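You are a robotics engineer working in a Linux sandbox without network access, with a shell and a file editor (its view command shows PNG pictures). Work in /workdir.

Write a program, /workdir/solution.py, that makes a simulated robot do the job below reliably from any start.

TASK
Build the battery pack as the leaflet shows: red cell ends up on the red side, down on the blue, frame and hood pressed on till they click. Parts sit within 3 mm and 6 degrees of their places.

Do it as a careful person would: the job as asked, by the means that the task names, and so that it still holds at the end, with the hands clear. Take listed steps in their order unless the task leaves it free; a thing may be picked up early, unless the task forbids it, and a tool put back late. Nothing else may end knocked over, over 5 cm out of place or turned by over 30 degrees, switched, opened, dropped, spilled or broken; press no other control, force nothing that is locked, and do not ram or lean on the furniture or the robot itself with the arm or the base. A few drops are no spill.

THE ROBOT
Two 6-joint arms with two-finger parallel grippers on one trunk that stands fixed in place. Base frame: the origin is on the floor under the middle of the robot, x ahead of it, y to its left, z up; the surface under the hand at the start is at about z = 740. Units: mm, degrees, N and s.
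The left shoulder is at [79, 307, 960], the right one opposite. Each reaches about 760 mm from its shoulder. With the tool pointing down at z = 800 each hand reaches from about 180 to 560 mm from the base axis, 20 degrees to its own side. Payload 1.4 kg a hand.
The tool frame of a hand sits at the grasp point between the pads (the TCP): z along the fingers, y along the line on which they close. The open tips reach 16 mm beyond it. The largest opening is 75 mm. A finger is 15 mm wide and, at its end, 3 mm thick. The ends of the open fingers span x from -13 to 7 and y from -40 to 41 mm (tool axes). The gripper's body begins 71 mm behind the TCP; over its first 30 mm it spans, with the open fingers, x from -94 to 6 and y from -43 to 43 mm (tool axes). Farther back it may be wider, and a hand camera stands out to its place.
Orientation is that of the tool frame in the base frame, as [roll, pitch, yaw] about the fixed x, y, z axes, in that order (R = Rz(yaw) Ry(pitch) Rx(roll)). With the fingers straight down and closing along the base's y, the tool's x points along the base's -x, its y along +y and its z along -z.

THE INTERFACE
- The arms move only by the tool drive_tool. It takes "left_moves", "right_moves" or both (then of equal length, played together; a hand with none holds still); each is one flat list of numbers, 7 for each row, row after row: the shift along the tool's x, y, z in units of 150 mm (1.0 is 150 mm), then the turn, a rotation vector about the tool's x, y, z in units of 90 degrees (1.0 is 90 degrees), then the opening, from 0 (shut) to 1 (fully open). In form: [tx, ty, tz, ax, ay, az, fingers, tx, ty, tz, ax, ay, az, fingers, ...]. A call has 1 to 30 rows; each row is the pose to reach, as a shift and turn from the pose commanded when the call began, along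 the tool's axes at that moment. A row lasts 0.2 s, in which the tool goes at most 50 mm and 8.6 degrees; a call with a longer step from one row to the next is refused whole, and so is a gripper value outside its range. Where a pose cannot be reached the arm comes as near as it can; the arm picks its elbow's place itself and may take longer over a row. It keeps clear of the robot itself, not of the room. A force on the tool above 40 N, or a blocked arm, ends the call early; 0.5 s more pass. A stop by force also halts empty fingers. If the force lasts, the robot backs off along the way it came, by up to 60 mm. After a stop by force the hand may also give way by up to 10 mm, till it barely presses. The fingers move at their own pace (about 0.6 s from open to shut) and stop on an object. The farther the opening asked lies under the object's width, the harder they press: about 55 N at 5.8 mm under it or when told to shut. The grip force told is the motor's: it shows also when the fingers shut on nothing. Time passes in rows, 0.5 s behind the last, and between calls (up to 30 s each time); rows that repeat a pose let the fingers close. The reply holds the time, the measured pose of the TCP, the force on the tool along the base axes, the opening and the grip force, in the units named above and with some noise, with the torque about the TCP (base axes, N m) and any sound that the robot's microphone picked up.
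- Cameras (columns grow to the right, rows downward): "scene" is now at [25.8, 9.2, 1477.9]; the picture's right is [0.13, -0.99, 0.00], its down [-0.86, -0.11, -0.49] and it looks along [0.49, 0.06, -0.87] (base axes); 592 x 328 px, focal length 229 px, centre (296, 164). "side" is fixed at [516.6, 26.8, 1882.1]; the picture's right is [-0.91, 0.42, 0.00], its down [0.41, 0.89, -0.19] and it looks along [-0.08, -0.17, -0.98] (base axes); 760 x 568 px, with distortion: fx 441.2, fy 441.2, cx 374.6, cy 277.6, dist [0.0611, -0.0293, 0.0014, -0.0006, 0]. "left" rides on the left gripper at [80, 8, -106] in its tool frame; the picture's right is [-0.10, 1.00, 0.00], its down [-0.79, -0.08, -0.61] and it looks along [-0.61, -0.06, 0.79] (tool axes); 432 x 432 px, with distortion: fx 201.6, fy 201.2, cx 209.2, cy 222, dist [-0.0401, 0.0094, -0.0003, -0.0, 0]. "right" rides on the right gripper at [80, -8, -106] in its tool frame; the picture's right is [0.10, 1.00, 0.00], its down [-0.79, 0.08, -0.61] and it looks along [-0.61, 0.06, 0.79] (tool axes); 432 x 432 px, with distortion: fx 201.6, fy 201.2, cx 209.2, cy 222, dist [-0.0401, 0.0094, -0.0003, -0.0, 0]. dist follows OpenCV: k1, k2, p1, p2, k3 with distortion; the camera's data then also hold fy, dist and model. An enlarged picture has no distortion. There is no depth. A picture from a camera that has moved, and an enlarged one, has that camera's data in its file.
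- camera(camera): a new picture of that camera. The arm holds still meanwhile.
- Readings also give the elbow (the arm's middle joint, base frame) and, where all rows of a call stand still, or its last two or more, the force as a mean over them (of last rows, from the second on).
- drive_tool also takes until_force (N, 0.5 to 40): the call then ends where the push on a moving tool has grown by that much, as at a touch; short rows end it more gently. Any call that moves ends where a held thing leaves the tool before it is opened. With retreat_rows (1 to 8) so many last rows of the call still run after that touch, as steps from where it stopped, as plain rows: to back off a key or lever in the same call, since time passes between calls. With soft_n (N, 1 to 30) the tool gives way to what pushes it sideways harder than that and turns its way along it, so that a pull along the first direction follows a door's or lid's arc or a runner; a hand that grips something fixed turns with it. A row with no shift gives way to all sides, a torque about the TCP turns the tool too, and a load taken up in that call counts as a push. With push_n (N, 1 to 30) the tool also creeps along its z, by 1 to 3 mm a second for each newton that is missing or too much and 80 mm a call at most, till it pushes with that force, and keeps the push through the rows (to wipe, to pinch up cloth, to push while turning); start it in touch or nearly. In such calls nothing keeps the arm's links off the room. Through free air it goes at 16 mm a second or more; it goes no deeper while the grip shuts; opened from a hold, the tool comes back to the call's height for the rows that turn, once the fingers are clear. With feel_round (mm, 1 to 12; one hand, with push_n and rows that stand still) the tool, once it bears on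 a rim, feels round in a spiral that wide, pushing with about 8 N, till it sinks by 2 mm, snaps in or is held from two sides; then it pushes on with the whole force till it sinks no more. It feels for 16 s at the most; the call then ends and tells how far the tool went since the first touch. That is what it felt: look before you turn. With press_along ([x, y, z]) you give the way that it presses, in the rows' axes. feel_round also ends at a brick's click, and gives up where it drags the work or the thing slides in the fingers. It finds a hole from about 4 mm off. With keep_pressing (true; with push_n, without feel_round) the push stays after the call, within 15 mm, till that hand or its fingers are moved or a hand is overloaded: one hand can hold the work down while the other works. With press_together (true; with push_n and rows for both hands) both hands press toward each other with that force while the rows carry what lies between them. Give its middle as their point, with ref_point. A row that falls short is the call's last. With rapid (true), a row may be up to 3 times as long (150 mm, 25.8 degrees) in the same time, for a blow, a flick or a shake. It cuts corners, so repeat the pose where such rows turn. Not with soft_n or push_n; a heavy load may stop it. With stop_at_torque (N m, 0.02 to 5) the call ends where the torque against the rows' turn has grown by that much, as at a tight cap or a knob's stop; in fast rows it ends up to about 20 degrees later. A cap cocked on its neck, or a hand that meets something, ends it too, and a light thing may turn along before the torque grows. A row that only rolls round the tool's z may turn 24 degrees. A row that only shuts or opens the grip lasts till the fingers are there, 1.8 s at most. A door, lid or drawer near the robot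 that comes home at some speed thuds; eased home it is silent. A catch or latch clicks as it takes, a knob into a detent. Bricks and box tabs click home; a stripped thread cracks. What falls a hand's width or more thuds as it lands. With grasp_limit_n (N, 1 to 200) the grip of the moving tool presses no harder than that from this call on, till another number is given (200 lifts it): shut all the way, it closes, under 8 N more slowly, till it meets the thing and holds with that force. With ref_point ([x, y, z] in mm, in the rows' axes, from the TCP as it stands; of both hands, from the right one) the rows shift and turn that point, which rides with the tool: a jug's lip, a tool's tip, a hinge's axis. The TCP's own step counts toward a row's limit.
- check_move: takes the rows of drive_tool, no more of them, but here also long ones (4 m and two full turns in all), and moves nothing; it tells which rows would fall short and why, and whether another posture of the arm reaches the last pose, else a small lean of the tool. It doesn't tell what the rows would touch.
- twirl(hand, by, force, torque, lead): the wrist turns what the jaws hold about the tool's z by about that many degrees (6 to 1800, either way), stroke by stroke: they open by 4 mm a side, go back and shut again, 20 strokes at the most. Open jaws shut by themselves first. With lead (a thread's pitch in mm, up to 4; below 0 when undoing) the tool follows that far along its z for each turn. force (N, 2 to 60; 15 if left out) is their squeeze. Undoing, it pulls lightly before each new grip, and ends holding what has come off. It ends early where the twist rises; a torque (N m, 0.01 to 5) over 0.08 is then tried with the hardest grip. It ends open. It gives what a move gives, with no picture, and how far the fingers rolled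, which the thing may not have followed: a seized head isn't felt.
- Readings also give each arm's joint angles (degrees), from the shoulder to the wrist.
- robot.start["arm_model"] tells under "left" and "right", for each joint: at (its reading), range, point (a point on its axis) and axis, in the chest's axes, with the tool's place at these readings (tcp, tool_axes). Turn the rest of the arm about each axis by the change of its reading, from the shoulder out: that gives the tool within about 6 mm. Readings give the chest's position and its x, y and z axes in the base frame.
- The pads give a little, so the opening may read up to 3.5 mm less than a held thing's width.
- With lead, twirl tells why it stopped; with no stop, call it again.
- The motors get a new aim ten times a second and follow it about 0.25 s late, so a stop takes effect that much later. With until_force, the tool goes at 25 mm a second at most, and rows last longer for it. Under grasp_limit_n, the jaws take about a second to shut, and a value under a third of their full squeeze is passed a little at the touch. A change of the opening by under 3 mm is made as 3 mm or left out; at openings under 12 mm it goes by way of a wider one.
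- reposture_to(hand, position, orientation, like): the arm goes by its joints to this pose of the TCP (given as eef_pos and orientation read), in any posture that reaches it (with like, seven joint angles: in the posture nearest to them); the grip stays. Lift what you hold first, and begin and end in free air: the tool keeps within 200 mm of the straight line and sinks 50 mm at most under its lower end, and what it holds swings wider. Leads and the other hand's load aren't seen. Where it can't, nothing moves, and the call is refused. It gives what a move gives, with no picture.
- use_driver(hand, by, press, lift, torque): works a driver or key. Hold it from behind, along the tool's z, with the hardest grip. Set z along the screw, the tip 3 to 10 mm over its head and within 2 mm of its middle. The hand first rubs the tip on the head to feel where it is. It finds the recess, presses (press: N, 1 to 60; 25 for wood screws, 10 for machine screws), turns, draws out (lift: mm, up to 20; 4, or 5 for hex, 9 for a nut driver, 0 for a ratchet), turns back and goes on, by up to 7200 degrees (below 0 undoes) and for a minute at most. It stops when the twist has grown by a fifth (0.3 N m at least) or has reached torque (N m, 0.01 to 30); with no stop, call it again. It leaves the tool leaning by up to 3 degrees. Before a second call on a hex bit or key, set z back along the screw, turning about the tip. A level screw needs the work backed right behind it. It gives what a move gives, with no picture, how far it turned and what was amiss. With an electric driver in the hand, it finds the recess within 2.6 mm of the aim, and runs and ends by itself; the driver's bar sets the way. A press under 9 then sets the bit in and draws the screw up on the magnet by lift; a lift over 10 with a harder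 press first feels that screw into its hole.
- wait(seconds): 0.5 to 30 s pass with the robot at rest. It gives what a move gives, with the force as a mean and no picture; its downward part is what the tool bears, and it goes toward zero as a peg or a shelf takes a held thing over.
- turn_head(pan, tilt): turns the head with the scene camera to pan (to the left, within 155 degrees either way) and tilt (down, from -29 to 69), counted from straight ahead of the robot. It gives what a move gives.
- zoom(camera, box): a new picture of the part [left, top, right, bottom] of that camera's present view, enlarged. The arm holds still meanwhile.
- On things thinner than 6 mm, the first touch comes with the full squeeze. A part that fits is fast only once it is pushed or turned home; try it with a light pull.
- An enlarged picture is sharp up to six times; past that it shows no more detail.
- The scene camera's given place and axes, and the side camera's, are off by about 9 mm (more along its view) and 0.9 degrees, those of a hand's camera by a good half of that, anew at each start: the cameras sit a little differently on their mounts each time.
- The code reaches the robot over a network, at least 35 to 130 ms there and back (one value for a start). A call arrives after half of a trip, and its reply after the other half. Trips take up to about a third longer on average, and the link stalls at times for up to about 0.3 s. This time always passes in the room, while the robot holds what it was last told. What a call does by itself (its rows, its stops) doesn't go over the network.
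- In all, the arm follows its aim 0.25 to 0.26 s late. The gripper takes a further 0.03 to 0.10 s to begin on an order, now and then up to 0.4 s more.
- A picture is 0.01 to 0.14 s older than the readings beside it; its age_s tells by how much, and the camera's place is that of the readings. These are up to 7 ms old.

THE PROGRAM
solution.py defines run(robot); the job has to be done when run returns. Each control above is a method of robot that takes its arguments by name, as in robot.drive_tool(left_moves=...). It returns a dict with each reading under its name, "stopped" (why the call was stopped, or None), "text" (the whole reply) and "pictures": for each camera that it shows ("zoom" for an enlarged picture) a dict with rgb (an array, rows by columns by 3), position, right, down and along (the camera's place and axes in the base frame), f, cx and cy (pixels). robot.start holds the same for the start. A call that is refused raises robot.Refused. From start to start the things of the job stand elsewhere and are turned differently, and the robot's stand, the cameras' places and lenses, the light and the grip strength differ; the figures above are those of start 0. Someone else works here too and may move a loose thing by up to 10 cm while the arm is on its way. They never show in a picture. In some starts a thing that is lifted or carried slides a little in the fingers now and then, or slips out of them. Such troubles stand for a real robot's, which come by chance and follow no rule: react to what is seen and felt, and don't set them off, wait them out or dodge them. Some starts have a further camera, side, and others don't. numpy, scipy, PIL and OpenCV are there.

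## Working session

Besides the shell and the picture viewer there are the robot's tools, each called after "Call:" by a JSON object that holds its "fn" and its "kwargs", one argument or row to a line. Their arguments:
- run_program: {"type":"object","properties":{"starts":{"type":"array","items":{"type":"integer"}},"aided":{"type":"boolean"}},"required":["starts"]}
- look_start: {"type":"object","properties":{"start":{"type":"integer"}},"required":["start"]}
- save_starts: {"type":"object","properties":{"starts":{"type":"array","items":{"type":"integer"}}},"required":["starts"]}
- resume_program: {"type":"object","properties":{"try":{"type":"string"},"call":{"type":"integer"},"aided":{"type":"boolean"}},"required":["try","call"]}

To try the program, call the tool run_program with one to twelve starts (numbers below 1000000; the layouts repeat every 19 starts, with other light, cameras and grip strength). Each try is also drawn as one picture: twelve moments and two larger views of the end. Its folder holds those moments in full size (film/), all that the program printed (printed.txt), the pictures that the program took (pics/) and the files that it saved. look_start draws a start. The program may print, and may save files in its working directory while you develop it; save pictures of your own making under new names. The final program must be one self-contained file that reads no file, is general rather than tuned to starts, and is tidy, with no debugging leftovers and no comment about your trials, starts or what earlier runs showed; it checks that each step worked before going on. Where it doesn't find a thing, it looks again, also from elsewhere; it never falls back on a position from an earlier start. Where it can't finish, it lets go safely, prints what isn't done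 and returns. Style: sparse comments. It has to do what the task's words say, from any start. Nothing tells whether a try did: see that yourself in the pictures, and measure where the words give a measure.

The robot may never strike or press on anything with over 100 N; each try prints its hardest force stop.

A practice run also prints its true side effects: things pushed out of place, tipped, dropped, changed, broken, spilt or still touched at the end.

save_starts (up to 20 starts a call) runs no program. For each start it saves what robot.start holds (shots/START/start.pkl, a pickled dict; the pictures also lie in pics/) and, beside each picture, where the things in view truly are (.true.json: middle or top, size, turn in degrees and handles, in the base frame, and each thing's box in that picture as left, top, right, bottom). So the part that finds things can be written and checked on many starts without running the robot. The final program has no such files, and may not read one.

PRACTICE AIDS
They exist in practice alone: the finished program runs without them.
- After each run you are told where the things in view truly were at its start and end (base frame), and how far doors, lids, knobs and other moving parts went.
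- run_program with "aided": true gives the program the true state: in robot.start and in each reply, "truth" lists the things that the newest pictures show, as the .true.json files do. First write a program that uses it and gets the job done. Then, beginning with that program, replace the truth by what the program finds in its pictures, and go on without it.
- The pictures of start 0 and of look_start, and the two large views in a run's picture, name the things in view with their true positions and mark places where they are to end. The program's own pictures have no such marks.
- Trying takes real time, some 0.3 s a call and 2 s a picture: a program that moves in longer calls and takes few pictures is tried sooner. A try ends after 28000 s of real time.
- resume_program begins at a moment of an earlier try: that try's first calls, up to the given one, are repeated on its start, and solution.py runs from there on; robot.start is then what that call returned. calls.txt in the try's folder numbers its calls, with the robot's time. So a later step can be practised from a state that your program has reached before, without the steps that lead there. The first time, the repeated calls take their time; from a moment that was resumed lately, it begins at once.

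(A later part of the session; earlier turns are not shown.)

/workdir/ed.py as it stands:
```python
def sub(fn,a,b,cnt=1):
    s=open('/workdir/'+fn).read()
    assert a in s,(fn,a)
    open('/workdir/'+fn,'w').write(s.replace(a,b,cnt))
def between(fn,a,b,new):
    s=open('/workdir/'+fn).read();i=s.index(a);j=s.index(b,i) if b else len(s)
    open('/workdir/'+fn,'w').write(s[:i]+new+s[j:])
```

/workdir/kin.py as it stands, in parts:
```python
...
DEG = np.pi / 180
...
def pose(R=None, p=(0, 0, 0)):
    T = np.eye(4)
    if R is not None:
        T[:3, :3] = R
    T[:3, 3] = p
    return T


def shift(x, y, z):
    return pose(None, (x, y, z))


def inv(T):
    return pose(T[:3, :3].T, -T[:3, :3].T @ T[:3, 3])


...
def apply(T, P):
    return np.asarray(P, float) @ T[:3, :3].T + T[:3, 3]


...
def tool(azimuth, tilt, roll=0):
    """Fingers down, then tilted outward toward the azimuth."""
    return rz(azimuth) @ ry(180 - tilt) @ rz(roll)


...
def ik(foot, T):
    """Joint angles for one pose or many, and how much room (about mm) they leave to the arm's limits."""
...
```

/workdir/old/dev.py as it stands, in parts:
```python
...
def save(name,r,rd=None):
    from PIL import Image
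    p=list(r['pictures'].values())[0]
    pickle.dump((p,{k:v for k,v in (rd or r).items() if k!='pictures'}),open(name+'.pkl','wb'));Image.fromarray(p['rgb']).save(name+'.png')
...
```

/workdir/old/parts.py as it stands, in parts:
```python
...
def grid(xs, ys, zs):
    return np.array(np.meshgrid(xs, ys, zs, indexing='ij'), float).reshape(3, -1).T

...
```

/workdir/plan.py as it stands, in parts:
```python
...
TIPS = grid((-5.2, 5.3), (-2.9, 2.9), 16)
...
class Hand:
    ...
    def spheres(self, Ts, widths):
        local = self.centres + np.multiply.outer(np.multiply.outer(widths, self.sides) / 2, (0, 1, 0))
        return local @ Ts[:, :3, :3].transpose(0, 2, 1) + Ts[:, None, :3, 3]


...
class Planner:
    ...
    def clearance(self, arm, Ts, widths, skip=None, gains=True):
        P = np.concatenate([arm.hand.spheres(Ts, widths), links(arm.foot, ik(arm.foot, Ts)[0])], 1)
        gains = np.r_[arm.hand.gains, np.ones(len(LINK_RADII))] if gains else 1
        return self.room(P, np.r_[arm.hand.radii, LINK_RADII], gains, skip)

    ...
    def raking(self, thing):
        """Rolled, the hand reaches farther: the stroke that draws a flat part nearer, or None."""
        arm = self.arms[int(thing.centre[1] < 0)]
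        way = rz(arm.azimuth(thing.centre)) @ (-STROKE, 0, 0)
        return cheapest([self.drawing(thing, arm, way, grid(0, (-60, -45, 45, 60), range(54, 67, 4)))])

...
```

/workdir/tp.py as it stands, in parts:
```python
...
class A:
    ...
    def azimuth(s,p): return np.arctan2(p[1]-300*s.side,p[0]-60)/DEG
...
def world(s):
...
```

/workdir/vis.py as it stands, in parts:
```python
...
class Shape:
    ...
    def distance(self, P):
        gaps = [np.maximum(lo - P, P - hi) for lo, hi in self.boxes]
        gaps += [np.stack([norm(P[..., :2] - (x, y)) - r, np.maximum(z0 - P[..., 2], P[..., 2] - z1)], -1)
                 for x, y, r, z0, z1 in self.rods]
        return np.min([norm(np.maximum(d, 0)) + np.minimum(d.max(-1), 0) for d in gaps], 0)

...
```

```bash
cd /workdir && cat tr.py; grep -A75 -m1 "TAKE red right rake" runs/054_start277/log.txt | grep -v -e chi -e "mv " | cut -c1-170
```

```text
# tr.py : raking plans for far flat parts
from tp import *
rng=np.random.default_rng(int(sys.argv[1]))
for n in range(int(sys.argv[2])):
    P=world(11);P.walls=[];kind=rng.choice(FLAT) if n else 'red';t=[t for t in P.loose if t.kind==kind][0]
    for a in P.arms: a.foot=a.foot+(-22,0,0);a.reach=lambda T,a=a:ik(a.foot,T)
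    P.loose=[u for u in P.loose if u is t or u.kind in('holder','board','hood')]
    if n: t.T=pose(rz(rng.uniform(0,360)),(rng.uniform(720,790),rng.uniform(-420,-230),740))
    txt='';seat=[s for k,s in SEATS if k==kind][0];xy=t.T[:2,3].round()
    for j in range(6):
        h=P.plan(t,seat)
        if not(h and h.arm.reach(h.source@h.grip)[1]>16):
            r=P.raking(t)
            if r: txt+='RAKE%s%s '%(ik(r[0].foot,r[1])[0][[2,5]].round(),apply(inv(t.T)@r[1],(5.3,0,16))[:2].round());t.T=shift(*r[2]*.75)@t.T;continue
        if not h: txt+='FAIL';break
        txt+=f'{h.arm.name}w{h.width:.0f}({h.cost:.0f}) ';t.T=h.target
        if h.final: break
    print(kind,xy,txt,flush=True)
TAKE red right rake q [ 3.3  83.69 37.31  5.06 -2.94 57.86] [ -1.6  -38.69  10.04] [647.2]
    LAG -1 3.08 77.55 38.58 14.66 -3.65 57.53 -1.00 1.00 -1.00 -1.00 -1.00 1.00 -0.20 1.19 0.02 -0.53 -0.56 0.28 -4.82 29.64 -18.40 -50.03 -3.64 56.86 1 0
  see 198 r red q 0.76 moved [-0.12  7.92  0.6   0.75 -0.21 -0.27]
      offset [  0.3    0.06   0.44  -5.91   0.86   0.48 -25.21  -4.84   6.38] at [ 789.09 -213.2   740.05] left [ 0.12  0.31 -0.13  0.5  -0.11  0.03]
  too far 10.85 4.56
TAKE red right rake q [ 3.35 87.88 28.56  9.61 -2.89 57.9 ] [ -1.6  -38.7   10.04] [651.3]
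    LAG -1 3.04 83.53 29.83 19.68 -3.85 57.26 -0.00 1.00 -1.00 1.00 -1.00 -1.00 -0.12 -0.84 1.09 -0.79 -0.33 -0.10 -0.02 4.26 -7.33 3.74 -0.10 -0.12 1 0
    LAG -1 3.11 84.16 29.14 20.70 -3.44 57.45 1.00 1.00 -1.00 1.00 1.00 1.00 0.10 -1.46 1.77 -1.80 0.14 0.27 -0.04 -2.72 2.79 -2.15 0.06 0.15 1 0
  see 199 r red q 0.31 moved [-10.66 -20.68 -17.34   0.13  11.06   2.72]
TROUBLE the red bus bar is not where it was [658.5] 
    LAG -1 3.12 80.43 28.71 24.99 -3.51 57.45 0.00 -1.00 -1.00 1.00 0.00 0.00 0.09 -0.83 0.10 0.12 0.21 0.28 -0.00 -3.92 -0.00 3.93 -0.00 -0.00 0 0
    LAG -1 -85.27 -10.54 79.42 80.81 -0.14 -0.24 -1.00 -1.00 1.00 1.00 1.00 -1.00 -0.18 -0.17 0.12 0.59 -0.27 -0.50 -88.41 -89.99 49.70 56.49 2.62 -57.92 1 0
  distrust left [-0.07  0.    0.01 -0.    0.02  0.02  0.16  0.72  0.05] False
  distrust right [ 0.15 -0.24 -0.01  0.36  0.4   0.17  0.02 -0.84 -0.27] False
  truth 1 []
survey [('holder', [481, 188, 751], 0), ('hood', [505, -413, 773], 89), ('board', [493, -60, 749], 0), ('red', [783, -213, 753], 0)]
    LAG -1 7.82 49.02 56.46 65.21 -0.67 0.81 1.00 1.00 -1.00 -1.00 -1.00 1.00 0.11 0.53 -0.14 -0.51 0.19 0.13 93.05 59.20 -22.78 -15.60 -0.07 0.87 1 0
  see 200 r red q 0.73 moved [-4.73  1.63 -3.89  0.53  1.68  2.12]
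      offset [  0.21   0.03   0.35  -5.93   1.23   0.29 -25.29  -4.35   6.62] at [ 782.65 -213.32  740.07] left [-0.31  1.73 -1.06  0.67  0.92 -0.02]
TAKE red right rake q [ 3.3  83.82 37.06  5.18 -2.95 57.86] [ -1.59 -38.69  10.04] [695.0]
    LAG -1 3.07 78.00 39.06 14.32 -4.49 57.60 -1.00 1.00 -1.00 -1.00 -1.00 1.00 -0.14 0.99 -0.48 -0.29 -0.11 0.22 -4.73 29.18 -17.60 -50.66 -3.51 56.75 1 0
  see 201 r red q 0.76 moved [ 2.55  8.34  1.24  0.78 -0.59 -0.61]
      offset [  0.23  -0.03   0.46  -5.61   1.1    0.6  -25.3   -4.46   6.58] at [ 789.22 -214.66  740.07] left [ 0.19  0.2  -0.08  0.38 -0.28  0.01]
  too far 10.63 4.73
TAKE red right rake q [ 3.13 87.87 31.85  2.33 -3.1  58.06] [ -1.59 -30.84  10.13] [699.2]
    LAG -1 2.86 81.48 34.99 10.43 -4.45 57.34 1.00 1.00 -1.00 -1.00 -1.00 1.00 0.19 0.83 0.03 -0.48 -0.09 0.36 -0.17 3.47 -3.70 -3.91 0.29 -0.14 1 0
  see 202 r red q 0.76 moved [-3.53  2.69  0.13  0.41 -0.16  0.24]
      offset [  0.22  -0.09   0.5   -5.46   1.09   0.68 -25.29  -4.5    6.55] at [ 791.3  -211.13  740.07] left [ 0.03  0.12 -0.04  0.27 -0.1   0.01]
    LAG -1 3.06 86.84 30.86 10.29 -4.39 57.32 1.00 1.00 -1.00 1.00 1.00 1.00 0.28 0.72 -0.92 0.44 0.51 0.39 0.33 5.24 -4.82 -0.22 0.33 0.08 1 0
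  see 203 r red q 0.74 moved [ 0.02  6.56 -1.37 -0.01 -0.2   0.02]
      offset [  0.22  -0.17   0.48  -5.44   1.06   0.74 -25.31  -4.51   6.54] at [ 798.09 -210.89  740.07] left [ 0.05  0.12 -0.13  0.08 -0.13  0.  ]
   servo [9.85 1.07 5.86] 0.82
    LAG -1 3.13 94.23 16.59 17.65 -4.10 57.53 1.00 -1.00 -1.00 -1.00 1.00 0.00 0.24 0.27 -3.75 0.80 0.41 0.14 0.11 8.16 -17.59 8.62 0.28 0.04 1 0
  see 204 r red q 0.07 moved [-0.22 -0.33  1.   -1.4   0.17 -0.1 ]
   servo [ 5.52  0.78 11.89] 1.31
    LAG -1 3.20 93.29 17.20 16.15 -4.07 57.88 0.00 0.00 -1.00 0.00 -1.00 1.00 0.12 1.21 -2.67 1.51 -0.31 0.23 0.00 0.00 -1.63 0.00 -0.11 0.22 1 0
  see 205 r red q 0.05 moved [ 1.64 -1.19 -1.11 -0.8   0.41  1.44]
   servo [-0.01 -0.57 -0.5 ] 0.72
    LAG -1 3.20 95.30 18.53 12.35 -4.31 57.43 0.00 1.00 -1.00 -1.00 -0.00 -1.00 0.13 1.93 -5.69 4.68 0.08 -0.40 -0.04 3.14 -3.92 1.33 -0.05 -0.53 1 0
  see 206 r red q 0.23 moved [-0.12 -0.44 -2.35 -0.43  1.34  1.17]
   servo [ 2.01 -0.91  8.83] 1.03
  TEXT 722.90 stopped in row 5 (right hand): the arm was blocked; the commanded pose is now the measured one
TROUBLE the right arm was stopped [722.9] 
    LAG -1 3.17 85.19 29.63 12.63 -3.83 57.76 -0.00 -1.00 1.00 1.00 -0.00 -0.00 -0.01 0.15 -1.51 0.16 0.02 -0.01 0.00 -7.09 6.55 0.54 0.00 0.00 0 0
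    LAG -1 -85.30 -10.04 79.33 80.71 -0.55 -0.95 -1.00 -1.00 1.00 1.00 1.00 -1.00 -0.08 -0.29 0.21 0.23 -0.09 -0.12 -88.36 -94.32 49.01 69.00 2.79 -58.48 1 0
  distrust left [-0.04  0.   -0.    0.    0.01  0.01  0.07  0.46  0.04] False
  distrust right [ 0.07 -0.48  0.03  0.83  0.6   0.42 -0.08 -0.51 -0.11] False
  truth 2 []
survey [('holder', [481, 188, 751], 0), ('hood', [505, -413, 773], 89), ('board', [493, -60, 749], 0), ('red', [769, -213, 753], 0)]
TAKE red right rake q [ 3.44 78.13 49.03 -1.1  -2.91 57.88] [ -1.63 -38.74  10.04] [738.0]
    LAG -1 3.30 72.26 49.85 9.34 -3.44 57.59 1.00 1.00 -1.00 -1.00 -1.00 1.00 0.18 0.97 -0.19 -0.74 -0.09 0.33 88.59 82.47 -29.24 -71.65 -2.82 58.51 1 0
  see 207 r red q 0.76 moved [-3.17  2.4  -1.17  0.63 -0.13  2.01]
      offset [  0.14   0.06   0.47  -5.81   0.38   0.39 -25.24  -4.01   6.66] at [ 770.17 -210.08  740.06] left [-0.03  0.12 -0.11  0.36 -0.04  0.02]
    LAG -1 3.07 76.72 47.50 7.03 -4.60 56.31 -1.00 1.00 -1.00 -1.00 -1.00 -1.00 -0.17 1.06 -0.83 -0.11 -0.66 -0.42 -0.27 4.66 -2.83 -1.87 -1.68 -1.43 1 0
```

```bash
cd /workdir && cat tp.py | head -32; cat > tr2.py <<'E'
from tp import *
P=world(11);P.walls=[];t=[t for t in P.loose if t.kind=='red'][0]
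P.loose=[u for u in P.loose if u is t or u.kind in('holder','board','hood')]
a=P.arms[1];a.foot=a.foot+(-25,-4.5,6.5)
t.T=shift(789-t.T[0,3],-213-t.T[1,3],0)@t.T
print(t.T.round(2))
for y in (-40,-45):
  spot=apply(t.T,(0,y,8))
  for roll in (30,45,52,60,68,75,82,90):
    row=[]
    for tilt in range(54,84,4):
        R=tool(a.azimuth(t.centre),tilt,roll);T=pose(R,spot-R@TIPS[(TIPS@R[2]).argmin()])
        q,room=ik(a.foot,T);bend=max(q[2]-.45-13.76,0)*DEG
        cl=P.clearance(a,T[None],np.zeros(1),t)[0]
        own=(t.shape.distance(apply(inv(t.T)@shift(0,0,3),a.hand.spheres(T[None],np.zeros(1))))-a.hand.radii).min()
        row.append('%3d:%3.0f/%5.1f/%4.1f'%(tilt,q[2] if room>0 else 0,cl,own))
    print(y,roll,' '.join(row))
E
python3 tr2.py
```

```text
from plan import *
from dev import *
class A:
    def __init__(s,side): s.side=side;s.foot=np.array([60,300*side,960.]);s.mount=pose(ry(-37.7)@rz(90),(80,8*side,-106));s.hand=Hand(s.mount);s.shunned=[];s.name='L' if side>0 else 'R';s.tcp=fk(s.foot,np.array([85*side,-10,80,75,0,0.]));s.parked=True
    def azimuth(s,p): return np.arctan2(p[1]-300*s.side,p[0]-60)/DEG
    def reach(s,T): return ik(s.foot,T)
def world(s):
    P=Planner();P.arms=[A(1),A(-1)];tr=truth(s);P.base=[t for t in tr if t.kind=='base'][0];P.loose=[t for t in tr if t.kind!='base'];bx,by=P.base.T[:2,3]
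    w=Shape();w.box(0,200,-214,214,-10,300,'');P.walls=[Thing('wall',pose(ry(24),(bx+110,by,740)),w)]
    for side in(-1,1):
        w=Shape()
        for back,top in ((0,85),(20,175),(120,240)): w.box(0,500,side*back,side*350,0,top,'')
        P.walls.append(Thing('wall',shift(bx-114,by+side*521,740),w))
    P.bench=np.array([(bx-510,by-690),(900,by-690),(900,by+690),(bx-510,by+690)],np.float32)
    return P
def tl(T): return int(round(np.arctan2(T[:2,2]@-T[:2,0]/max(norm(T[:2,0]),1e-6) if abs(T[2,0])<.99 else -T[2,0],-T[2,2])/DEG))
if __name__=='__main__':
  for s in map(int,sys.argv[1:]):
    P=world(s);out=[];t0=time.time()
    for kind,seat in SEATS:
        c=[t for t in P.loose if t.kind==kind]
        if not c: out.append(kind+':none');continue
        hops=[(P.plan(t,seat,0),t) for t in c];hops=[h for h in hops if h[0]]
        t=min(hops,key=lambda h:h[0].cost)[1] if hops else c[0];txt=''
        for k in range(5):
            h=P.plan(t,seat)
            if not h: txt+='FAIL'+str(np.round(t.centre[:2]).astype(int));break
            txt+=f'{h.arm.name}{tl(h.source@h.grip) if not h.tow else ("W" if h.width<5 else "H")+str(np.round(ik(h.arm.foot,h.source@h.grip)[0]).astype(int).tolist())+str(np.round(ik(h.arm.foot,h.target@h.grip)[0]).astype(int).tolist())}';t.T=h.target
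            if h.final: txt+=f'({h.cost:.0f})';break
            txt+='>'
        P.loose.remove(t);t.T=P.base.T@seat;P.placed.append(t);out.append(kind[:2]+':'+txt)
    print(s,'%.0fs'%(time.time()-t0),' '.join(out),flush=True)
[[   0.02    1.      0.    789.  ]
 [  -1.      0.02    0.   -213.  ]
 [   0.      0.      1.    740.  ]
 [   0.      0.      0.      1.  ]]
-40 30  54:  0/ 11.7/ 3.4  58: 34/  1.6/ 3.4  62: 44/ -9.3/ 3.3  66: 51/-20.2/ 3.3  70: 55/-31.0/ 3.2  74: 58/-41.6/ 3.2  78: 60/-52.0/ 3.1  82: 61/-62.1/ 3.0
-40 45  54: 16/ 10.1/ 3.5  58: 37/  2.0/ 3.5  62: 46/ -4.9/ 3.5  66: 52/ -9.6/ 3.4  70: 56/-19.6/ 3.4  74: 58/-30.0/ 3.3  78: 60/-40.2/ 3.2  82: 60/-50.2/ 3.2
-40 52  54: 24/  9.5/ 3.5  58: 39/  5.3/ 3.5  62: 47/ -2.4/ 3.5  66: 52/-10.2/ 3.4  70: 56/-14.2/ 3.4  74: 58/-22.9/ 3.3  78: 59/-33.0/ 3.3  82: 59/-42.9/ 3.2
-40 60  54: 29/  7.4/ 3.5  58: 41/  3.8/ 3.5  62: 48/ -1.0/ 3.5  66: 53/ -4.7/ 3.5  70: 56/-11.6/ 3.4  74: 58/-13.7/ 3.3  78: 59/-23.6/ 3.3  82: 59/-33.4/ 3.2
-40 68  54: 33/  6.7/ 3.5  58: 43/  3.0/ 3.5  62: 50/ -0.5/ 3.5  66: 54/ -4.5/ 3.4  70: 57/ -7.6/ 3.4  74: 58/-11.8/ 3.3  78: 59/-13.1/ 3.2  82: 58/-22.8/ 3.2
-40 75  54: 37/  9.9/ 3.5  58: 45/  2.2/ 3.5  62: 51/  0.1/ 3.4  66: 55/ -4.7/ 3.4  70: 57/ -6.3/ 3.3  74: 58/-11.4/ 3.3  78: 58/-13.7/ 3.2  82: 57/-20.3/ 3.1
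-40 82  54: 39/ 13.4/ 3.4  58: 47/  9.1/ 3.4  62: 52/  0.4/ 3.4  66: 55/ -3.7/ 3.3  70: 57/ -7.3/ 3.3  74: 58/ -9.5/ 3.2  78: 58/-16.1/ 3.1  82: 56/-22.7/ 3.0
-40 90  54: 43/ 15.0/ 3.3  58: 49/ 12.9/ 3.3  62: 53/  8.0/ 3.3  66: 56/  1.5/ 3.2  70: 58/ -9.1/ 3.2  74: 58/-11.8/ 3.1  78: 58/-18.4/ 3.0  82: 55/-25.1/ 2.8
-45 30  54: 23/ 11.7/ 3.4  58: 40/  1.6/ 3.4  62: 48/ -9.3/ 3.3  66: 54/-20.2/ 3.3  70: 58/-31.0/ 3.2  74: 61/-41.6/ 3.2  78: 63/-52.0/ 3.1  82: 63/-62.1/ 3.0
-45 45  54: 30/  9.9/ 3.5  58: 42/  2.0/ 3.5  62: 50/ -5.2/ 3.5  66: 55/ -9.6/ 3.4  70: 59/-19.6/ 3.4  74: 61/-30.0/ 3.3  78: 62/-40.2/ 3.2  82: 63/-50.2/ 3.2
-45 52  54: 33/  9.6/ 3.5  58: 44/  4.1/ 3.5  62: 51/ -6.2/ 3.5  66: 56/-10.2/ 3.4  70: 59/-14.2/ 3.4  74: 61/-22.9/ 3.3  78: 62/-33.0/ 3.3  82: 62/-42.9/ 3.2
-45 60  54: 36/  7.5/ 3.5  58: 46/  3.3/ 3.5  62: 52/ -0.9/ 3.5  66: 56/ -4.7/ 3.5  70: 59/-11.6/ 3.4  74: 61/-13.7/ 3.3  78: 62/-23.6/ 3.3  82: 61/-33.4/ 3.2
-45 68  54: 39/  6.8/ 3.5  58: 47/  2.9/ 3.5  62: 53/ -0.5/ 3.5  66: 57/ -5.4/ 3.4  70: 60/ -7.5/ 3.4  74: 61/-11.8/ 3.3  78: 61/-13.1/ 3.2  82: 61/-22.8/ 3.2
-45 75  54: 42/  9.9/ 3.5  58: 49/  2.2/ 3.5  62: 54/  0.2/ 3.4  66: 58/ -5.6/ 3.4  70: 60/ -6.3/ 3.3  74: 61/-11.3/ 3.3  78: 61/-13.7/ 3.2  82: 60/-20.3/ 3.1
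-45 82  54: 44/ 13.5/ 3.4  58: 51/  9.1/ 3.4  62: 55/  0.4/ 3.4  66: 58/ -3.6/ 3.3  70: 60/ -5.9/ 3.3  74: 61/ -9.5/ 3.2  78: 60/-16.1/ 3.1  82: 59/-22.7/ 3.1
-45 90  54: 47/ 16.6/ 3.3  58: 52/ 13.0/ 3.3  62: 56/  8.0/ 3.3  66: 59/  1.5/ 3.2  70: 61/ -9.1/ 3.2  74: 61/-11.8/ 3.1  78: 60/-18.4/ 3.0  82: 58/-25.1/ 2.8
```

```bash
cd /workdir; awk '$2>640 && $2<655' runs/054_start277/calls.txt; cat build.py; cat trace_.py
```

```text
346 644.0 s drive_tool
347 647.2 s drive_tool
348 647.3 s zoom
349 651.3 s drive_tool
350 651.4 s zoom
351 653.5 s drive_tool
352 654.3 s reposture_to
import sys,re
final=len(sys.argv)>1 and sys.argv[1]=='final'
out=[]
for m in 'kin vis parts survey plan arm eyes job'.split():
    lines=open(f'/workdir/{m}.py').read().split('\n')
    lines=[l for l in lines if not re.match(r'from \w+ import \*  #dev',l) and not (final and l.endswith('#dev'))]
    out.append('\n'.join(lines).strip('\n'))
    if m=='kin' and not final: out.append("import sys,glob;sys.path.insert(0,'/workdir')\nfrom trace_ import *\nimport traceback;STOP=SKIP=FROM=ONLY=HIDE=LIFTED=0;DROP={};DROPPED=[];DROPAT=(.3,.8);PLAN={}\n"+';'.join(sys.argv[2:])+"\nglobals().update(PLAN.get(int(os.getcwd().split('start')[-1]),{}) if 'start' in os.getcwd() else {})")
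open('/workdir/solution.py','w').write('\n\n\n'.join(out)+'\n')
import numpy as np,os,pickle,time
from dev import draw
from PIL import Image
_log=open('log.txt','w');_n=[0];T0=time.time();now=[0]
def log(*a,level=1):
    a=[('%.2f'%x if isinstance(x,(float,np.floating)) else x) for x in a]
    print(*a,file=_log,flush=True)
def snap(tag,view,items):
    _n[0]+=1;os.makedirs('s',exist_ok=True);Image.fromarray(draw(view,items,1.25)).save('s/%03d_%s.jpg'%(_n[0],tag),quality=88);return _n[0]
def truths(r):
    t=r.get('truth',[]);t=t.get('things',t) if isinstance(t,dict) else t
    return [(x['name'].split()[-2][:4],[round(c) for c in x['centre']],round(x.get('tilt',0)),round(x['yaw'])) for x in t if x['name']!='thing']
KNOWN=('time_s','left_','right_','chest','head ','right joints','left joints','stops so far')
def extra(r):
    now[0]=r['time_s']
    for l in r['text'].split('\n'):
        if l and not l.startswith(KNOWN): log('  TEXT',r['time_s'],l[:300])
```

```bash
cd /workdir && grep -n -A4 "^SEATS" parts.py; grep -E "TAKE|INSERT|seated" runs/054_start277/log.txt | tail -22 | cut -c1-140; awk '$2>600 && $2<648' runs/054_start277/calls.txt | tail -14
python3 - <<'E'
from ed import *
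sub('plan.py', "grid(0, (-60, -45, 45, 60), range(54, 67, 4))", "grid(0, (-90, -60, -45, 45, 60, 90), range(54, 67, 4))")
E
```

```text
181:SEATS = ([('minus', shift(13, y, 14)) for y in (0, -26, 26)] + [('plus', shift(-13, y, 14)) for y in (0, -26, 26)] +
182-         [('frame', shift(0, 0, 72)), ('blue', pose(rz(180), (13, 0, 84))), ('red', shift(-13, 0, 84)),
183-          ('board', shift(0, 0, 92)), ('hood', shift(0, 0, 34))])
184-UPRIGHT, CELL_LYING, HOOD_LYING = pose(), pose(ry(90), (-35, 0, 10.5)), pose(ry(90), (-41.5, 0, 32.5))
185-HOOD_ON_END, HOOD_ON_HANDLE = pose(rx(90), (0, 41.5, 54)), pose(ry(149.5), (-21, 0, 88))
  seated 160 frame 0.76 [ 0.21 -0.46 -0.14  0.23  0.04 -0.12]
TAKE blue right stage q [  2.06  36.39 108.86  33.06  -3.63 -65.52] cost 16.97 [519.3]
TAKE blue right final q [  2.08  32.69 134.45 -32.85 -16.63 -15.6 ] cost 3.56 [575.2]
INSERT blue q [18.87 56.3  60.99 15.47  7.39  6.12] [594.6]
  seated 196 blue 0.65 [-0.36  0.26 -0.05  0.16  0.32 -0.55]
TAKE red right rake q [ 3.3  83.69 37.31  5.06 -2.94 57.86] [ -1.6  -38.69  10.04] [647.2]
TAKE red right rake q [ 3.35 87.88 28.56  9.61 -2.89 57.9 ] [ -1.6  -38.7   10.04] [651.3]
TAKE red right rake q [ 3.3  83.82 37.06  5.18 -2.95 57.86] [ -1.59 -38.69  10.04] [695.0]
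TAKE red right rake q [ 3.13 87.87 31.85  2.33 -3.1  58.06] [ -1.59 -30.84  10.13] [699.2]
TAKE red right rake q [ 3.44 78.13 49.03 -1.1  -2.91 57.88] [ -1.63 -38.74  10.04] [738.0]
TAKE red right stage q [ 8.51 74.5  47.96 11.75  4.76  4.46] cost 22.38 [792.3]
TAKE red right final q [ 18.67  42.67 113.12 -21.24  17.47  16.46] cost 3.40 [851.3]
INSERT red q [ 19.01  55.38  62.85  16.06 -14.9  -14.23] [866.5]
  seated 245 red 0.70 [-0.41  0.18  0.22 -0.29 -0.48 -0.3 ]
TAKE board right stage q [ 37.76  68.82  52.76  57.64  16.02 -92.8 ] cost 19.36 [899.1]
TAKE board right final q [ 33.26  34.46 134.89 -37.23   3.91   3.53] cost 4.04 [959.7]
INSERT board q [23.53 56.19 57.71 21.34 17.79 16.52] [979.8]
  seated 294 board 0.69 [-0.95 -0.48  0.5  -0.1   0.31 -0.01]
TAKE hood right final q [-28.37  60.06  64.94  56.93 -13.54  83.65] cost 4.41 [1035.5]
INSERT hood q [ 26.18  43.86  92.4  -30.72  25.76   6.93] [1056.0]
  seated 320 hood 0.74 [ 0.65 -0.1   1.3  -0.12 -0.34  0.23]
  seated 325 hood 0.77 [ 0.32 -0.09  0.14 -0.12 -0.32  0.14]
335 621.0 s drive_tool
336 623.8 s drive_tool
337 624.8 s drive_tool
338 627.6 s drive_tool
339 628.6 s drive_tool
340 628.6 s zoom
341 628.9 s zoom
342 630.7 s drive_tool
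343 633.6 s drive_tool
344 633.7 s zoom
345 639.8 s drive_tool
346 644.0 s drive_tool
347 647.2 s drive_tool
348 647.3 s zoom
```

```bash
cd /workdir && python3 build.py dev SKIP=8 STOP=2 "FROM='054_start277'"
```

```text
(no output)
```

Call:
{"fn": "resume_program", "kwargs": {
  "try": "054_start277",
  "call": 344
}}

```text
start 277: the program ran to its end; ended at 899 s after 140 calls; force stops 0; side effects: none; picture: runs/055_start277/film.png
truly, at the start (base frame, mm): green pack cell middle [351.0, -31.0, 775.0], turned 24.0 degrees; green pack cell middle [639.0, 47.0, 775.0], turned 121.0 degrees; green pack cell middle [562.0, 160.0, 775.0], turned -179.0 degrees; green pack cell middle [504.0, 139.0, 779.0], turned -88.0 degrees; green pack cell middle [452.0, 187.0, 779.0], turned -88.0 degrees; green pack cell middle [500.0, 239.0, 779.0], turned -88.0 degrees; red bus bar middle [779.0, -210.0, 754.0], turned -179.0 degrees; blue bus bar middle [383.0, -342.0, 754.0], turned 68.0 degrees; green circuit board middle [491.0, -60.0, 749.0], turned 131.0 degrees; white spacer frame middle [531.0, -264.0, 749.0], turned -58.0 degrees; clear pack hood middle [505.0, -411.0, 773.0], turned -22.0 degrees; thing middle [571.0, 515.0, 778.0], turned -90.0 degrees; yellow cell holder middle [477.0, 188.0, 751.0], turned -88.0 degrees; thing middle [569.0, -695.0, 779.0], turned -90.0 degrees
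truly, at the end (base frame, mm): green pack cell middle [616.0, -116.0, 789.0], turned 4.0 degrees; green pack cell middle [616.0, -90.0, 789.0], turned 101.0 degrees; green pack cell middle [616.0, -64.0, 789.0], turned 164.0 degrees; green pack cell middle [643.0, -116.0, 789.0], turned -101.0 degrees; green pack cell middle [643.0, -90.0, 789.0], turned -123.0 degrees; green pack cell middle [642.0, -64.0, 789.0], turned -105.0 degrees; red bus bar middle [616.0, -90.0, 838.0], turned -90.0 degrees; blue bus bar middle [642.0, -90.0, 838.0], turned -91.0 degrees; green circuit board middle [491.0, -60.0, 749.0], turned 131.0 degrees; white spacer frame middle [629.0, -90.0, 822.0], turned -90.0 degrees; clear pack hood middle [505.0, -411.0, 773.0], turned -22.0 degrees
Not done: circuit board, hood
```

```bash
cd /workdir && grep -A70 -m1 "TAKE red right rake" runs/055_start277/log.txt | grep -v -e chi -e "LAG" | cut -c1-170; grep -E "TAKE|INSERT|seated|TROUBLE" runs/055_start277/log.txt | cut -c1-140
```

```text
TAKE red right rake q [ 2.76 79.64 47.36 -4.95 -3.12 58.05] [ -1.58 -38.84  10.13] [728.7]
    mv r dq [ -5.07  26.63  -8.43 -61.04  -3.74  57.1 ] err [-0.05  0.03 -0.46  0.34 -0.22 -0.19] lag [-0.11  0.65  0.03 -0.64 -0.04  0.51]
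  see 10 r red q 0.76 moved [-2.25  6.35  2.16  0.85 -0.12 -0.08]
      offset [  0.03  -0.43  -0.45  -4.43   1.06   0.74 -22.24  -3.07  -1.23] at [ 790.5  -215.98  740.06] left [ 0.06  0.23 -0.06  0.45 -0.04  0.02]
    mv r dq [ 0.31  4.86 -4.07 -1.1   0.57  0.3 ] err [-0.04 -0.06  0.02  0.53 -0.31 -0.08] lag [ 0.22  0.73 -0.32 -0.93  0.58  0.46]
  see 11 r red q 0.72 moved [-2.82  1.89 -0.41  0.31  0.18  0.22]
      offset [  0.01  -0.56  -0.4   -4.3    1.06   0.68 -22.01  -2.94  -1.54] at [ 792.36 -213.34  740.06] left [-0.02  0.1  -0.06  0.26  0.12  0.01]
   servo [3.38 2.26 0.85] 0.55
    mv r dq [ 0.    1.07 -1.77  0.   -0.64  0.12] err [ 0.07  0.22 -0.67  0.63  0.13  0.06] lag [ 0.12  0.47  0.37 -0.65 -0.33  0.34]
  see 12 r red q 0.73 moved [-0.68  0.67 -0.02  0.19  0.66  0.21]
      offset [ -0.03  -0.64  -0.37  -4.2    1.09   0.48 -21.83  -2.61  -1.72] at [ 793.06 -213.16  740.06] left [-0.1   0.01 -0.01  0.16  0.47  0.01]
   servo [ 0.35 -0.17 -0.27] 0.39
    mv r dq [ 0.1   1.96 -0.91 -1.12  0.46 -0.04] err [ 0.   -0.38  0.67 -0.55 -0.    0.41] lag [ 0.19  1.   -0.77 -0.01  0.36 -0.03]
  see 13 r red q 0.73 moved [ 0.29  0.3  -0.01  0.08 -0.21 -0.25]
      offset [ -0.02  -0.65  -0.37  -4.19   1.08   0.53 -21.82  -2.68  -1.76] at [ 793.29 -213.29  740.06] left [ 0.04  0.03 -0.01  0.06 -0.15 -0.  ]
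   servo [ 0.13 -0.27 -1.67] 0.46
    mv r dq [ 0.06  0.85 -0.94  0.32  0.3  -0.29] err [-0.02 -0.63  1.05  0.04 -0.08  0.09] lag [ 0.21  1.36 -1.35  0.47  0.44 -0.31]
    mv r dq [ -0.29 -13.47  29.25 -16.23  -0.18  -0.25] err [-0.    0.29  0.03 -0.74 -0.04  0.15] lag [-0.14 -0.83  0.19  0.35 -0.19 -0.37]
    mv r dq [-0.   -5.74  1.35  4.38 -0.    0.  ] err [-0.04  0.63 -0.04 -0.18 -0.    0.04] lag [-0.1  -1.18  0.27  0.69  0.05 -0.27]
  distrust left [ 0.14 -0.37  0.04  0.31  0.11  0.22  2.39  2.3  -2.48] False
    mv r dq [-87.84 -73.45   6.96  89.45   3.13 -58.26] err [ 0.05 -0.26  0.46  0.11  0.57 -0.01] lag [-0.19 -0.29 -0.23  0.4  -0.21 -0.21]
  distrust right [ 0.1  -0.42  0.07  0.63  0.43  0.06  0.46 -0.39 -0.71] False
  truth 1 []
survey [('holder', [483, 189, 751], 0), ('hood', [508, -412, 773], 89), ('board', [495, -59, 749], 0), ('red', [751, -218, 753], 0)]
TAKE red right stage q [ 8.62 74.74 48.24  7.35  6.76  5.56] cost 24.16 [762.3]
    mv r dq [ 93.66  79.65 -32.77 -61.58   6.62   5.64] err [-0.02 -0.14  0.42 -0.15 -0.    0.16] lag [ 0.21  0.88 -0.72 -0.24  0.19  0.22]
  see 14 r red q 0.78 moved [-4.59  3.14  0.67 -0.02 -0.17  0.87]
      offset [ -0.13  -0.15  -0.42  -4.88   0.59   0.51 -22.34  -2.31  -0.99] at [ 753.63 -213.01  740.02] left [-0.03 -0.09  0.01 -0.04 -0.11 -0.  ]
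    mv r dq [ 0.22  3.74 -2.42 -1.51 -0.47 -0.65] err [ 0.    0.05 -0.47  0.76  0.04  0.03] lag [ 0.19  0.73  0.04 -1.11 -0.27 -0.25]
  see 15 r red q 0.71 moved [-0.61  1.34 -0.48 -0.11 -0.29  0.05]
      offset [ -0.14  -0.17  -0.43  -4.93   0.51   0.56 -22.35  -2.32  -1.  ] at [ 755.22 -212.    740.02] left [ 0.03  0.02 -0.04 -0.04 -0.19 -0.01]
   servo [ 2.    0.84 -0.97] 0.29
    mv r dq [ 0.    0.64 -0.9   0.   -0.19 -0.09] err [ 0.07  0.64 -1.25  0.78  0.24  0.13] lag [ 0.12  0.12  0.96 -0.83 -0.49 -0.36]
  see 16 r red q 0.69 moved [-0.13  0.51 -0.07 -0.06 -0.3  -0.08]
      offset [ -0.14  -0.16  -0.44  -4.96   0.44   0.6  -22.37  -2.33  -0.98] at [ 755.82 -211.56  740.02] left [ 0.04  0.   -0.   -0.04 -0.22 -0.01]
   servo [-0.26 -0.01  0.62] 0.20
    mv r dq [ 0.04  2.25  0.52 -2.9   0.1  -0.12] err [-0.05 -0.84  0.72 -0.64  0.06  0.04] lag [ 0.13  1.41 -0.63  0.06  0.13 -0.37]
  see 17 r red q 0.78 moved [ 0.73 -0.03 -0.    0.15  0.12  0.01]
      offset [ -0.14  -0.18  -0.43  -4.91   0.45   0.58 -22.35  -2.31  -1.  ] at [ 755.63 -212.35  740.02] left [-0.02  0.05 -0.01  0.11  0.09  0.  ]
   servo [-2.08 -0.33 -6.49] 0.74
    mv r dq [ 0.    0.55  0.01  0.   -0.03 -0.1 ] err [ 0.06 -0.01  0.32 -0.17  0.13 -0.09] lag [ 0.08  0.83 -0.36  0.22  0.03 -0.27]
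  see 18 r red q 0.78 moved [-0.5   0.7  -0.23  0.17 -0.01 -0.03]
      offset [ -0.14  -0.22  -0.42  -4.87   0.44   0.58 -22.34  -2.3   -0.99] at [ 756.21 -211.84  740.02] left [ 0.    0.06 -0.04  0.16 -0.01 -0.  ]
   servo [1.61 0.51 1.45] 0.23
    mv r dq [ 0.    0.   -0.33  0.   -0.04  0.15] err [-0.   -0.08  0.46 -0.15  0.02 -0.09] lag [ 0.08  0.91 -0.37  0.2   0.05  0.43]
  see 19 r red q 0.77 moved [ 0.05 -0.12 -0.07  0.09 -0.04 -0.05]
      offset [ -0.14  -0.23  -0.42  -4.85   0.44   0.58 -22.33  -2.3   -1.  ] at [ 756.02 -211.87  740.02] left [ 0.01  0.03 -0.02  0.08 -0.03 -0.  ]
TAKE red right rake q [ 2.76 79.64 47.36 -4.95 -3.12 58.05] [ -1.58 -38.84  10.13] [728.7]
TAKE red right stage q [ 8.62 74.74 48.24  7.35  6.76  5.56] cost 24.16 [762.3]
TAKE red right final q [ 14.27  41.32 114.09 -17.91  24.81  24.6 ] cost 3.62 [819.2]
INSERT red q [ 18.79  55.37  62.36  16.84 -15.21 -14.8 ] [839.7]
  seated 52 red 0.71 [-0.31 -0.03  0.04 -0.35 -0.53 -0.33]
```

```bash
cd /workdir && python3 build.py dev SKIP=8 STOP=2 "FROM='054_start277'" && sed -i 's/grid(0, (-90, -60, -45, 45, 60, 90), range(54, 67, 4))/grid(0, (-90, 90), range(54, 67, 4))/' solution.py && grep -n "(-90, 90), range(54" solution.py
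```

```text
1170:        return cheapest([self.drawing(thing, arm, way, grid(0, (-90, 90), range(54, 67, 4)))])
```

Call:
{"fn": "resume_program", "kwargs": {
  "try": "054_start277",
  "call": 344
}}

```text
start 277: the program ran to its end; ended at 1607 s after 518 calls; force stops 0; side effects: none; picture: runs/056_start277/film.png
truly, at the start (base frame, mm): green pack cell middle [351.0, -31.0, 775.0], turned 24.0 degrees; green pack cell middle [639.0, 47.0, 775.0], turned 121.0 degrees; green pack cell middle [562.0, 160.0, 775.0], turned -179.0 degrees; green pack cell middle [504.0, 139.0, 779.0], turned -88.0 degrees; green pack cell middle [452.0, 187.0, 779.0], turned -88.0 degrees; green pack cell middle [500.0, 239.0, 779.0], turned -88.0 degrees; red bus bar middle [779.0, -210.0, 754.0], turned -179.0 degrees; blue bus bar middle [383.0, -342.0, 754.0], turned 68.0 degrees; green circuit board middle [491.0, -60.0, 749.0], turned 131.0 degrees; white spacer frame middle [531.0, -264.0, 749.0], turned -58.0 degrees; clear pack hood middle [505.0, -411.0, 773.0], turned -22.0 degrees; thing middle [571.0, 515.0, 778.0], turned -90.0 degrees; yellow cell holder middle [477.0, 188.0, 751.0], turned -88.0 degrees; thing middle [569.0, -695.0, 779.0], turned -90.0 degrees
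truly, at the end (base frame, mm): green pack cell middle [618.0, -116.0, 789.0], turned 4.0 degrees; green pack cell middle [618.0, -90.0, 789.0], turned 101.0 degrees; green pack cell middle [617.0, -63.0, 789.0], turned 164.0 degrees; green pack cell middle [643.0, -64.0, 789.0], turned -105.0 degrees; red bus bar middle [779.0, -210.0, 754.0], turned -179.0 degrees; blue bus bar middle [644.0, -90.0, 838.0], turned -91.0 degrees; green circuit board middle [491.0, -60.0, 749.0], turned 131.0 degrees; white spacer frame middle [631.0, -90.0, 822.0], turned -90.0 degrees; clear pack hood middle [505.0, -411.0, 773.0], turned -22.0 degrees
Setback: something is in the way of the right hand
Setback: something is in the way of the right hand
Setback: something is in the way of the right hand
Setback: something is in the way of the right hand
Setback: something is in the way of the right hand
Setback: something is in the way of the right hand
Setback: something is in the way of the right hand
Setback: something is in the way of the right hand
Setback: something is in the way of the right hand
Setback: something is in the way of the right hand
Setback: something is in the way of the right hand
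Setback: something is in the way of the right hand
Setback: something is in the way of the right hand
Setback: something is in the way of the right hand
Setback: something is in the way of the right hand
Setback: something is in the way of the right hand
Setback: something is in the way of the right hand
Setback: something is in the way of the right hand
Not done: red bus bar, circuit board, hood
```

```bash
cd /workdir && grep -E "TAKE|TROUBLE" runs/056_start277/log.txt | cut -c1-140 | head -24; grep -A32 -m1 "TAKE red right rake" runs/056_start277/log.txt | grep -v -e chi -e "LAG" -e offset | cut -c1-170
```

```text
TAKE red right rake q [  1.76  81.99  55.68 -23.59  -4.3   88.08] [ -0.12 -30.83  10.65] [728.3]
TROUBLE something is in the way of the right hand [741.5] 
TAKE red right rake q [  1.87  81.47  56.82 -24.22  -4.34  88.06] [ -0.11 -30.83  10.65] [778.0]
TROUBLE something is in the way of the right hand [791.3] 
TAKE red right rake q [  1.68  81.37  57.06 -24.35  -4.34  88.06] [ -0.11 -30.83  10.65] [828.1]
TROUBLE something is in the way of the right hand [842.5] 
TAKE red right rake q [  1.63  79.48  61.37 -26.78  -4.33  88.07] [ -0.11 -38.83  10.65] [879.3]
TROUBLE something is in the way of the right hand [892.4] 
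TAKE red right rake q [  1.58  79.32  61.69 -26.94  -4.33  88.07] [ -0.11 -38.83  10.65] [928.5]
TROUBLE something is in the way of the right hand [941.6] 
TAKE red right rake q [  1.56  79.27  61.81 -27.01  -4.34  88.07] [ -0.11 -38.83  10.65] [978.5]
TROUBLE something is in the way of the right hand [991.9] 
TAKE red right rake q [  1.61  79.32  61.69 -26.94  -4.33  88.07] [ -0.12 -38.83  10.65] [1028.3]
TROUBLE something is in the way of the right hand [1041.5] 
TAKE red right rake q [  1.72  79.46  61.39 -26.77  -4.32  88.07] [ -0.11 -38.83  10.65] [1077.6]
TROUBLE something is in the way of the right hand [1090.8] 
TAKE red right rake q [  1.65  79.41  61.51 -26.85  -4.32  88.07] [ -0.11 -38.83  10.65] [1127.4]
TROUBLE something is in the way of the right hand [1141.5] 
TAKE red right rake q [  1.81  79.34  61.67 -26.94  -4.32  88.07] [ -0.12 -38.83  10.65] [1178.2]
TROUBLE something is in the way of the right hand [1191.2] 
TAKE red right rake q [  1.59  79.51  61.3  -26.73  -4.32  88.07] [ -0.11 -38.83  10.65] [1228.0]
TROUBLE something is in the way of the right hand [1241.7] 
TAKE red right rake q [  1.6   79.66  60.95 -26.54  -4.32  88.07] [ -0.11 -38.83  10.65] [1278.3]
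TROUBLE something is in the way of the right hand [1291.5] 
TAKE red right rake q [  1.76  81.99  55.68 -23.59  -4.3   88.08] [ -0.12 -30.83  10.65] [728.3]
    mv r dq [ -6.16  27.59   2.18 -80.9   -5.    87.12] err [-0.02 -0.24 -0.03  0.45  0.03  0.01] lag [-0.21  0.83 -0.41 -0.77 -0.34  0.33]
  see 10 r red q 0.75 moved [-1.16  4.4   0.81  0.96 -0.41 -0.03]
    mv r dq [ 0.23  5.03 -4.04 -1.49  0.34 -0.14] err [-0.1  -1.34 -0.68 -0.2  -2.3   1.01] lag [ 0.28  2.    0.25 -0.26  2.6  -1.25]
  see 11 r red q 0.75 moved [-2.59  0.36 -0.76  0.51 -0.17  0.09]
   servo [ -5.08  -3.34 -25.12] 3.22
    mv r dq [ 0.    1.8   0.19  0.    1.03 -1.18] err [-0.02 -1.66  0.07 -0.99 -1.2   1.51] lag [ 0.21  2.32  0.28  1.01  1.5  -1.75]
  see 12 r red q 0.75 moved [-0.11 -0.23 -0.23  0.41 -0.15  0.09]
   servo [ -5.72  -3.38 -25.95] 3.77
    mv r dq [ 0.    1.69  0.42  0.    1.04 -1.54] err [-0.02 -1.66 -0.07 -1.09 -1.16  1.8 ] lag [ 0.2   2.32  0.42  1.1   1.46 -2.05]
  see 13 r red q 0.75 moved [ 0.19 -0.1  -0.05  0.34 -0.05  0.02]
   servo [ -6.25  -3.64 -27.47] 4.39
TROUBLE something is in the way of the right hand [741.5] 
    mv r dq [ 0.   -5.4   2.55  2.84  0.    0.  ] err [ 0.06  0.25  0.42 -0.37 -0.07  0.26] lag [ 0.12 -0.9  -0.07  0.86  0.37 -0.5 ]
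    mv r dq [-86.94 -83.35  21.03  96.28   6.59 -90.32] err [-0.15 -0.3   0.12 -0.09  0.29  0.14] lag [-0.08 -0.35  0.24  0.58  0.01 -0.38]
  distrust left [ 0.08 -0.41  0.05  0.33  0.16  0.33  2.61  2.84 -2.7 ] False
  distrust right [ 0.25 -0.61  0.27  0.66  0.54  0.71  0.55 -1.42 -0.36] False
  truth 1 []
survey [('holder', [482, 188, 751], 0), ('hood', [507, -412, 773], 89), ('board', [495, -59, 749], 0), ('red', [785, -217, 753], 0)]
```

View /workdir/runs/056_start277/film.png

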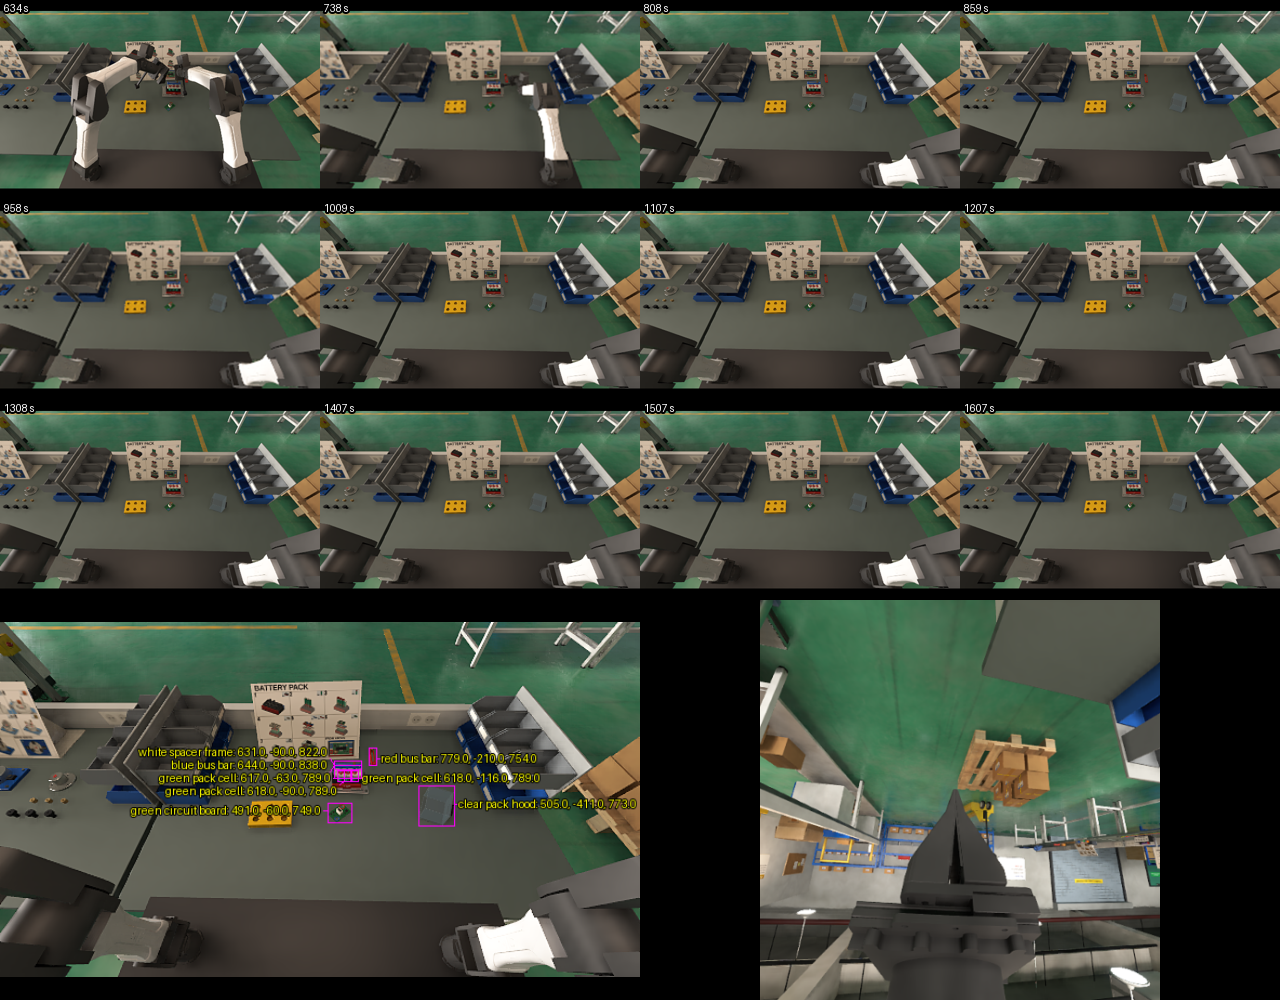

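```bash
cd /workdir && ls runs/056_start277/film | head -20; grep -A12 -m1 "TAKE red right rake" runs/056_start277/log.txt | grep -e LAG -e offset | cut -c1-200; python3 - <<'E'
from PIL import Image
import glob
f=sorted(glob.glob('/workdir/runs/056_start277/film/*'))[1]
im=Image.open(f);print(f,im.size)
w,h=im.size
im.crop((int(w*.42),int(h*.15),int(w*.82),int(h*.7))).resize((1100,int(1100*.55*h/(.4*w))),Image.LANCZOS).save('/workdir/pics/r90.png')
E
```

```text
00_634s.png
01_738s.png
02_808s.png
03_859s.png
04_958s.png
05_1009s.png
06_1107s.png
07_1207s.png
08_1308s.png
09_1407s.png
10_1507s.png
11_1607s.png
    LAG -1 1.75 75.40 60.44 -15.90 -5.29 87.65 -1.00 1.00 -1.00 -1.00 -1.00 1.00 -0.21 0.83 -0.41 -0.77 -0.34 0.33 -6.16 27.59 2.18 -80.90 -5.00 87.12 1 0
      offset [  0.05  -0.52  -0.42  -4.44   1.04   0.74 -22.55  -3.37  -1.09] at [ 789.14 -216.3   740.06] left [ 0.13  0.36 -0.17  0.62 -0.15  0.04]
    LAG -1 1.88 79.09 55.71 -17.59 -7.25 88.53 1.00 1.00 -1.00 -1.00 1.00 -1.00 0.28 2.00 0.25 -0.26 2.60 -1.25 0.23 5.03 -4.04 -1.49 0.34 -0.14 1 0
      offset [  0.07  -0.7   -0.33  -4.28   1.05   0.85 -22.29  -3.5   -1.36] at [ 789.36 -213.51  740.06] left [ 0.08  0.25 -0.17  0.42 -0.07  0.02]
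/workdir/runs/056_start277/film/01_738s.png (640, 400)
```

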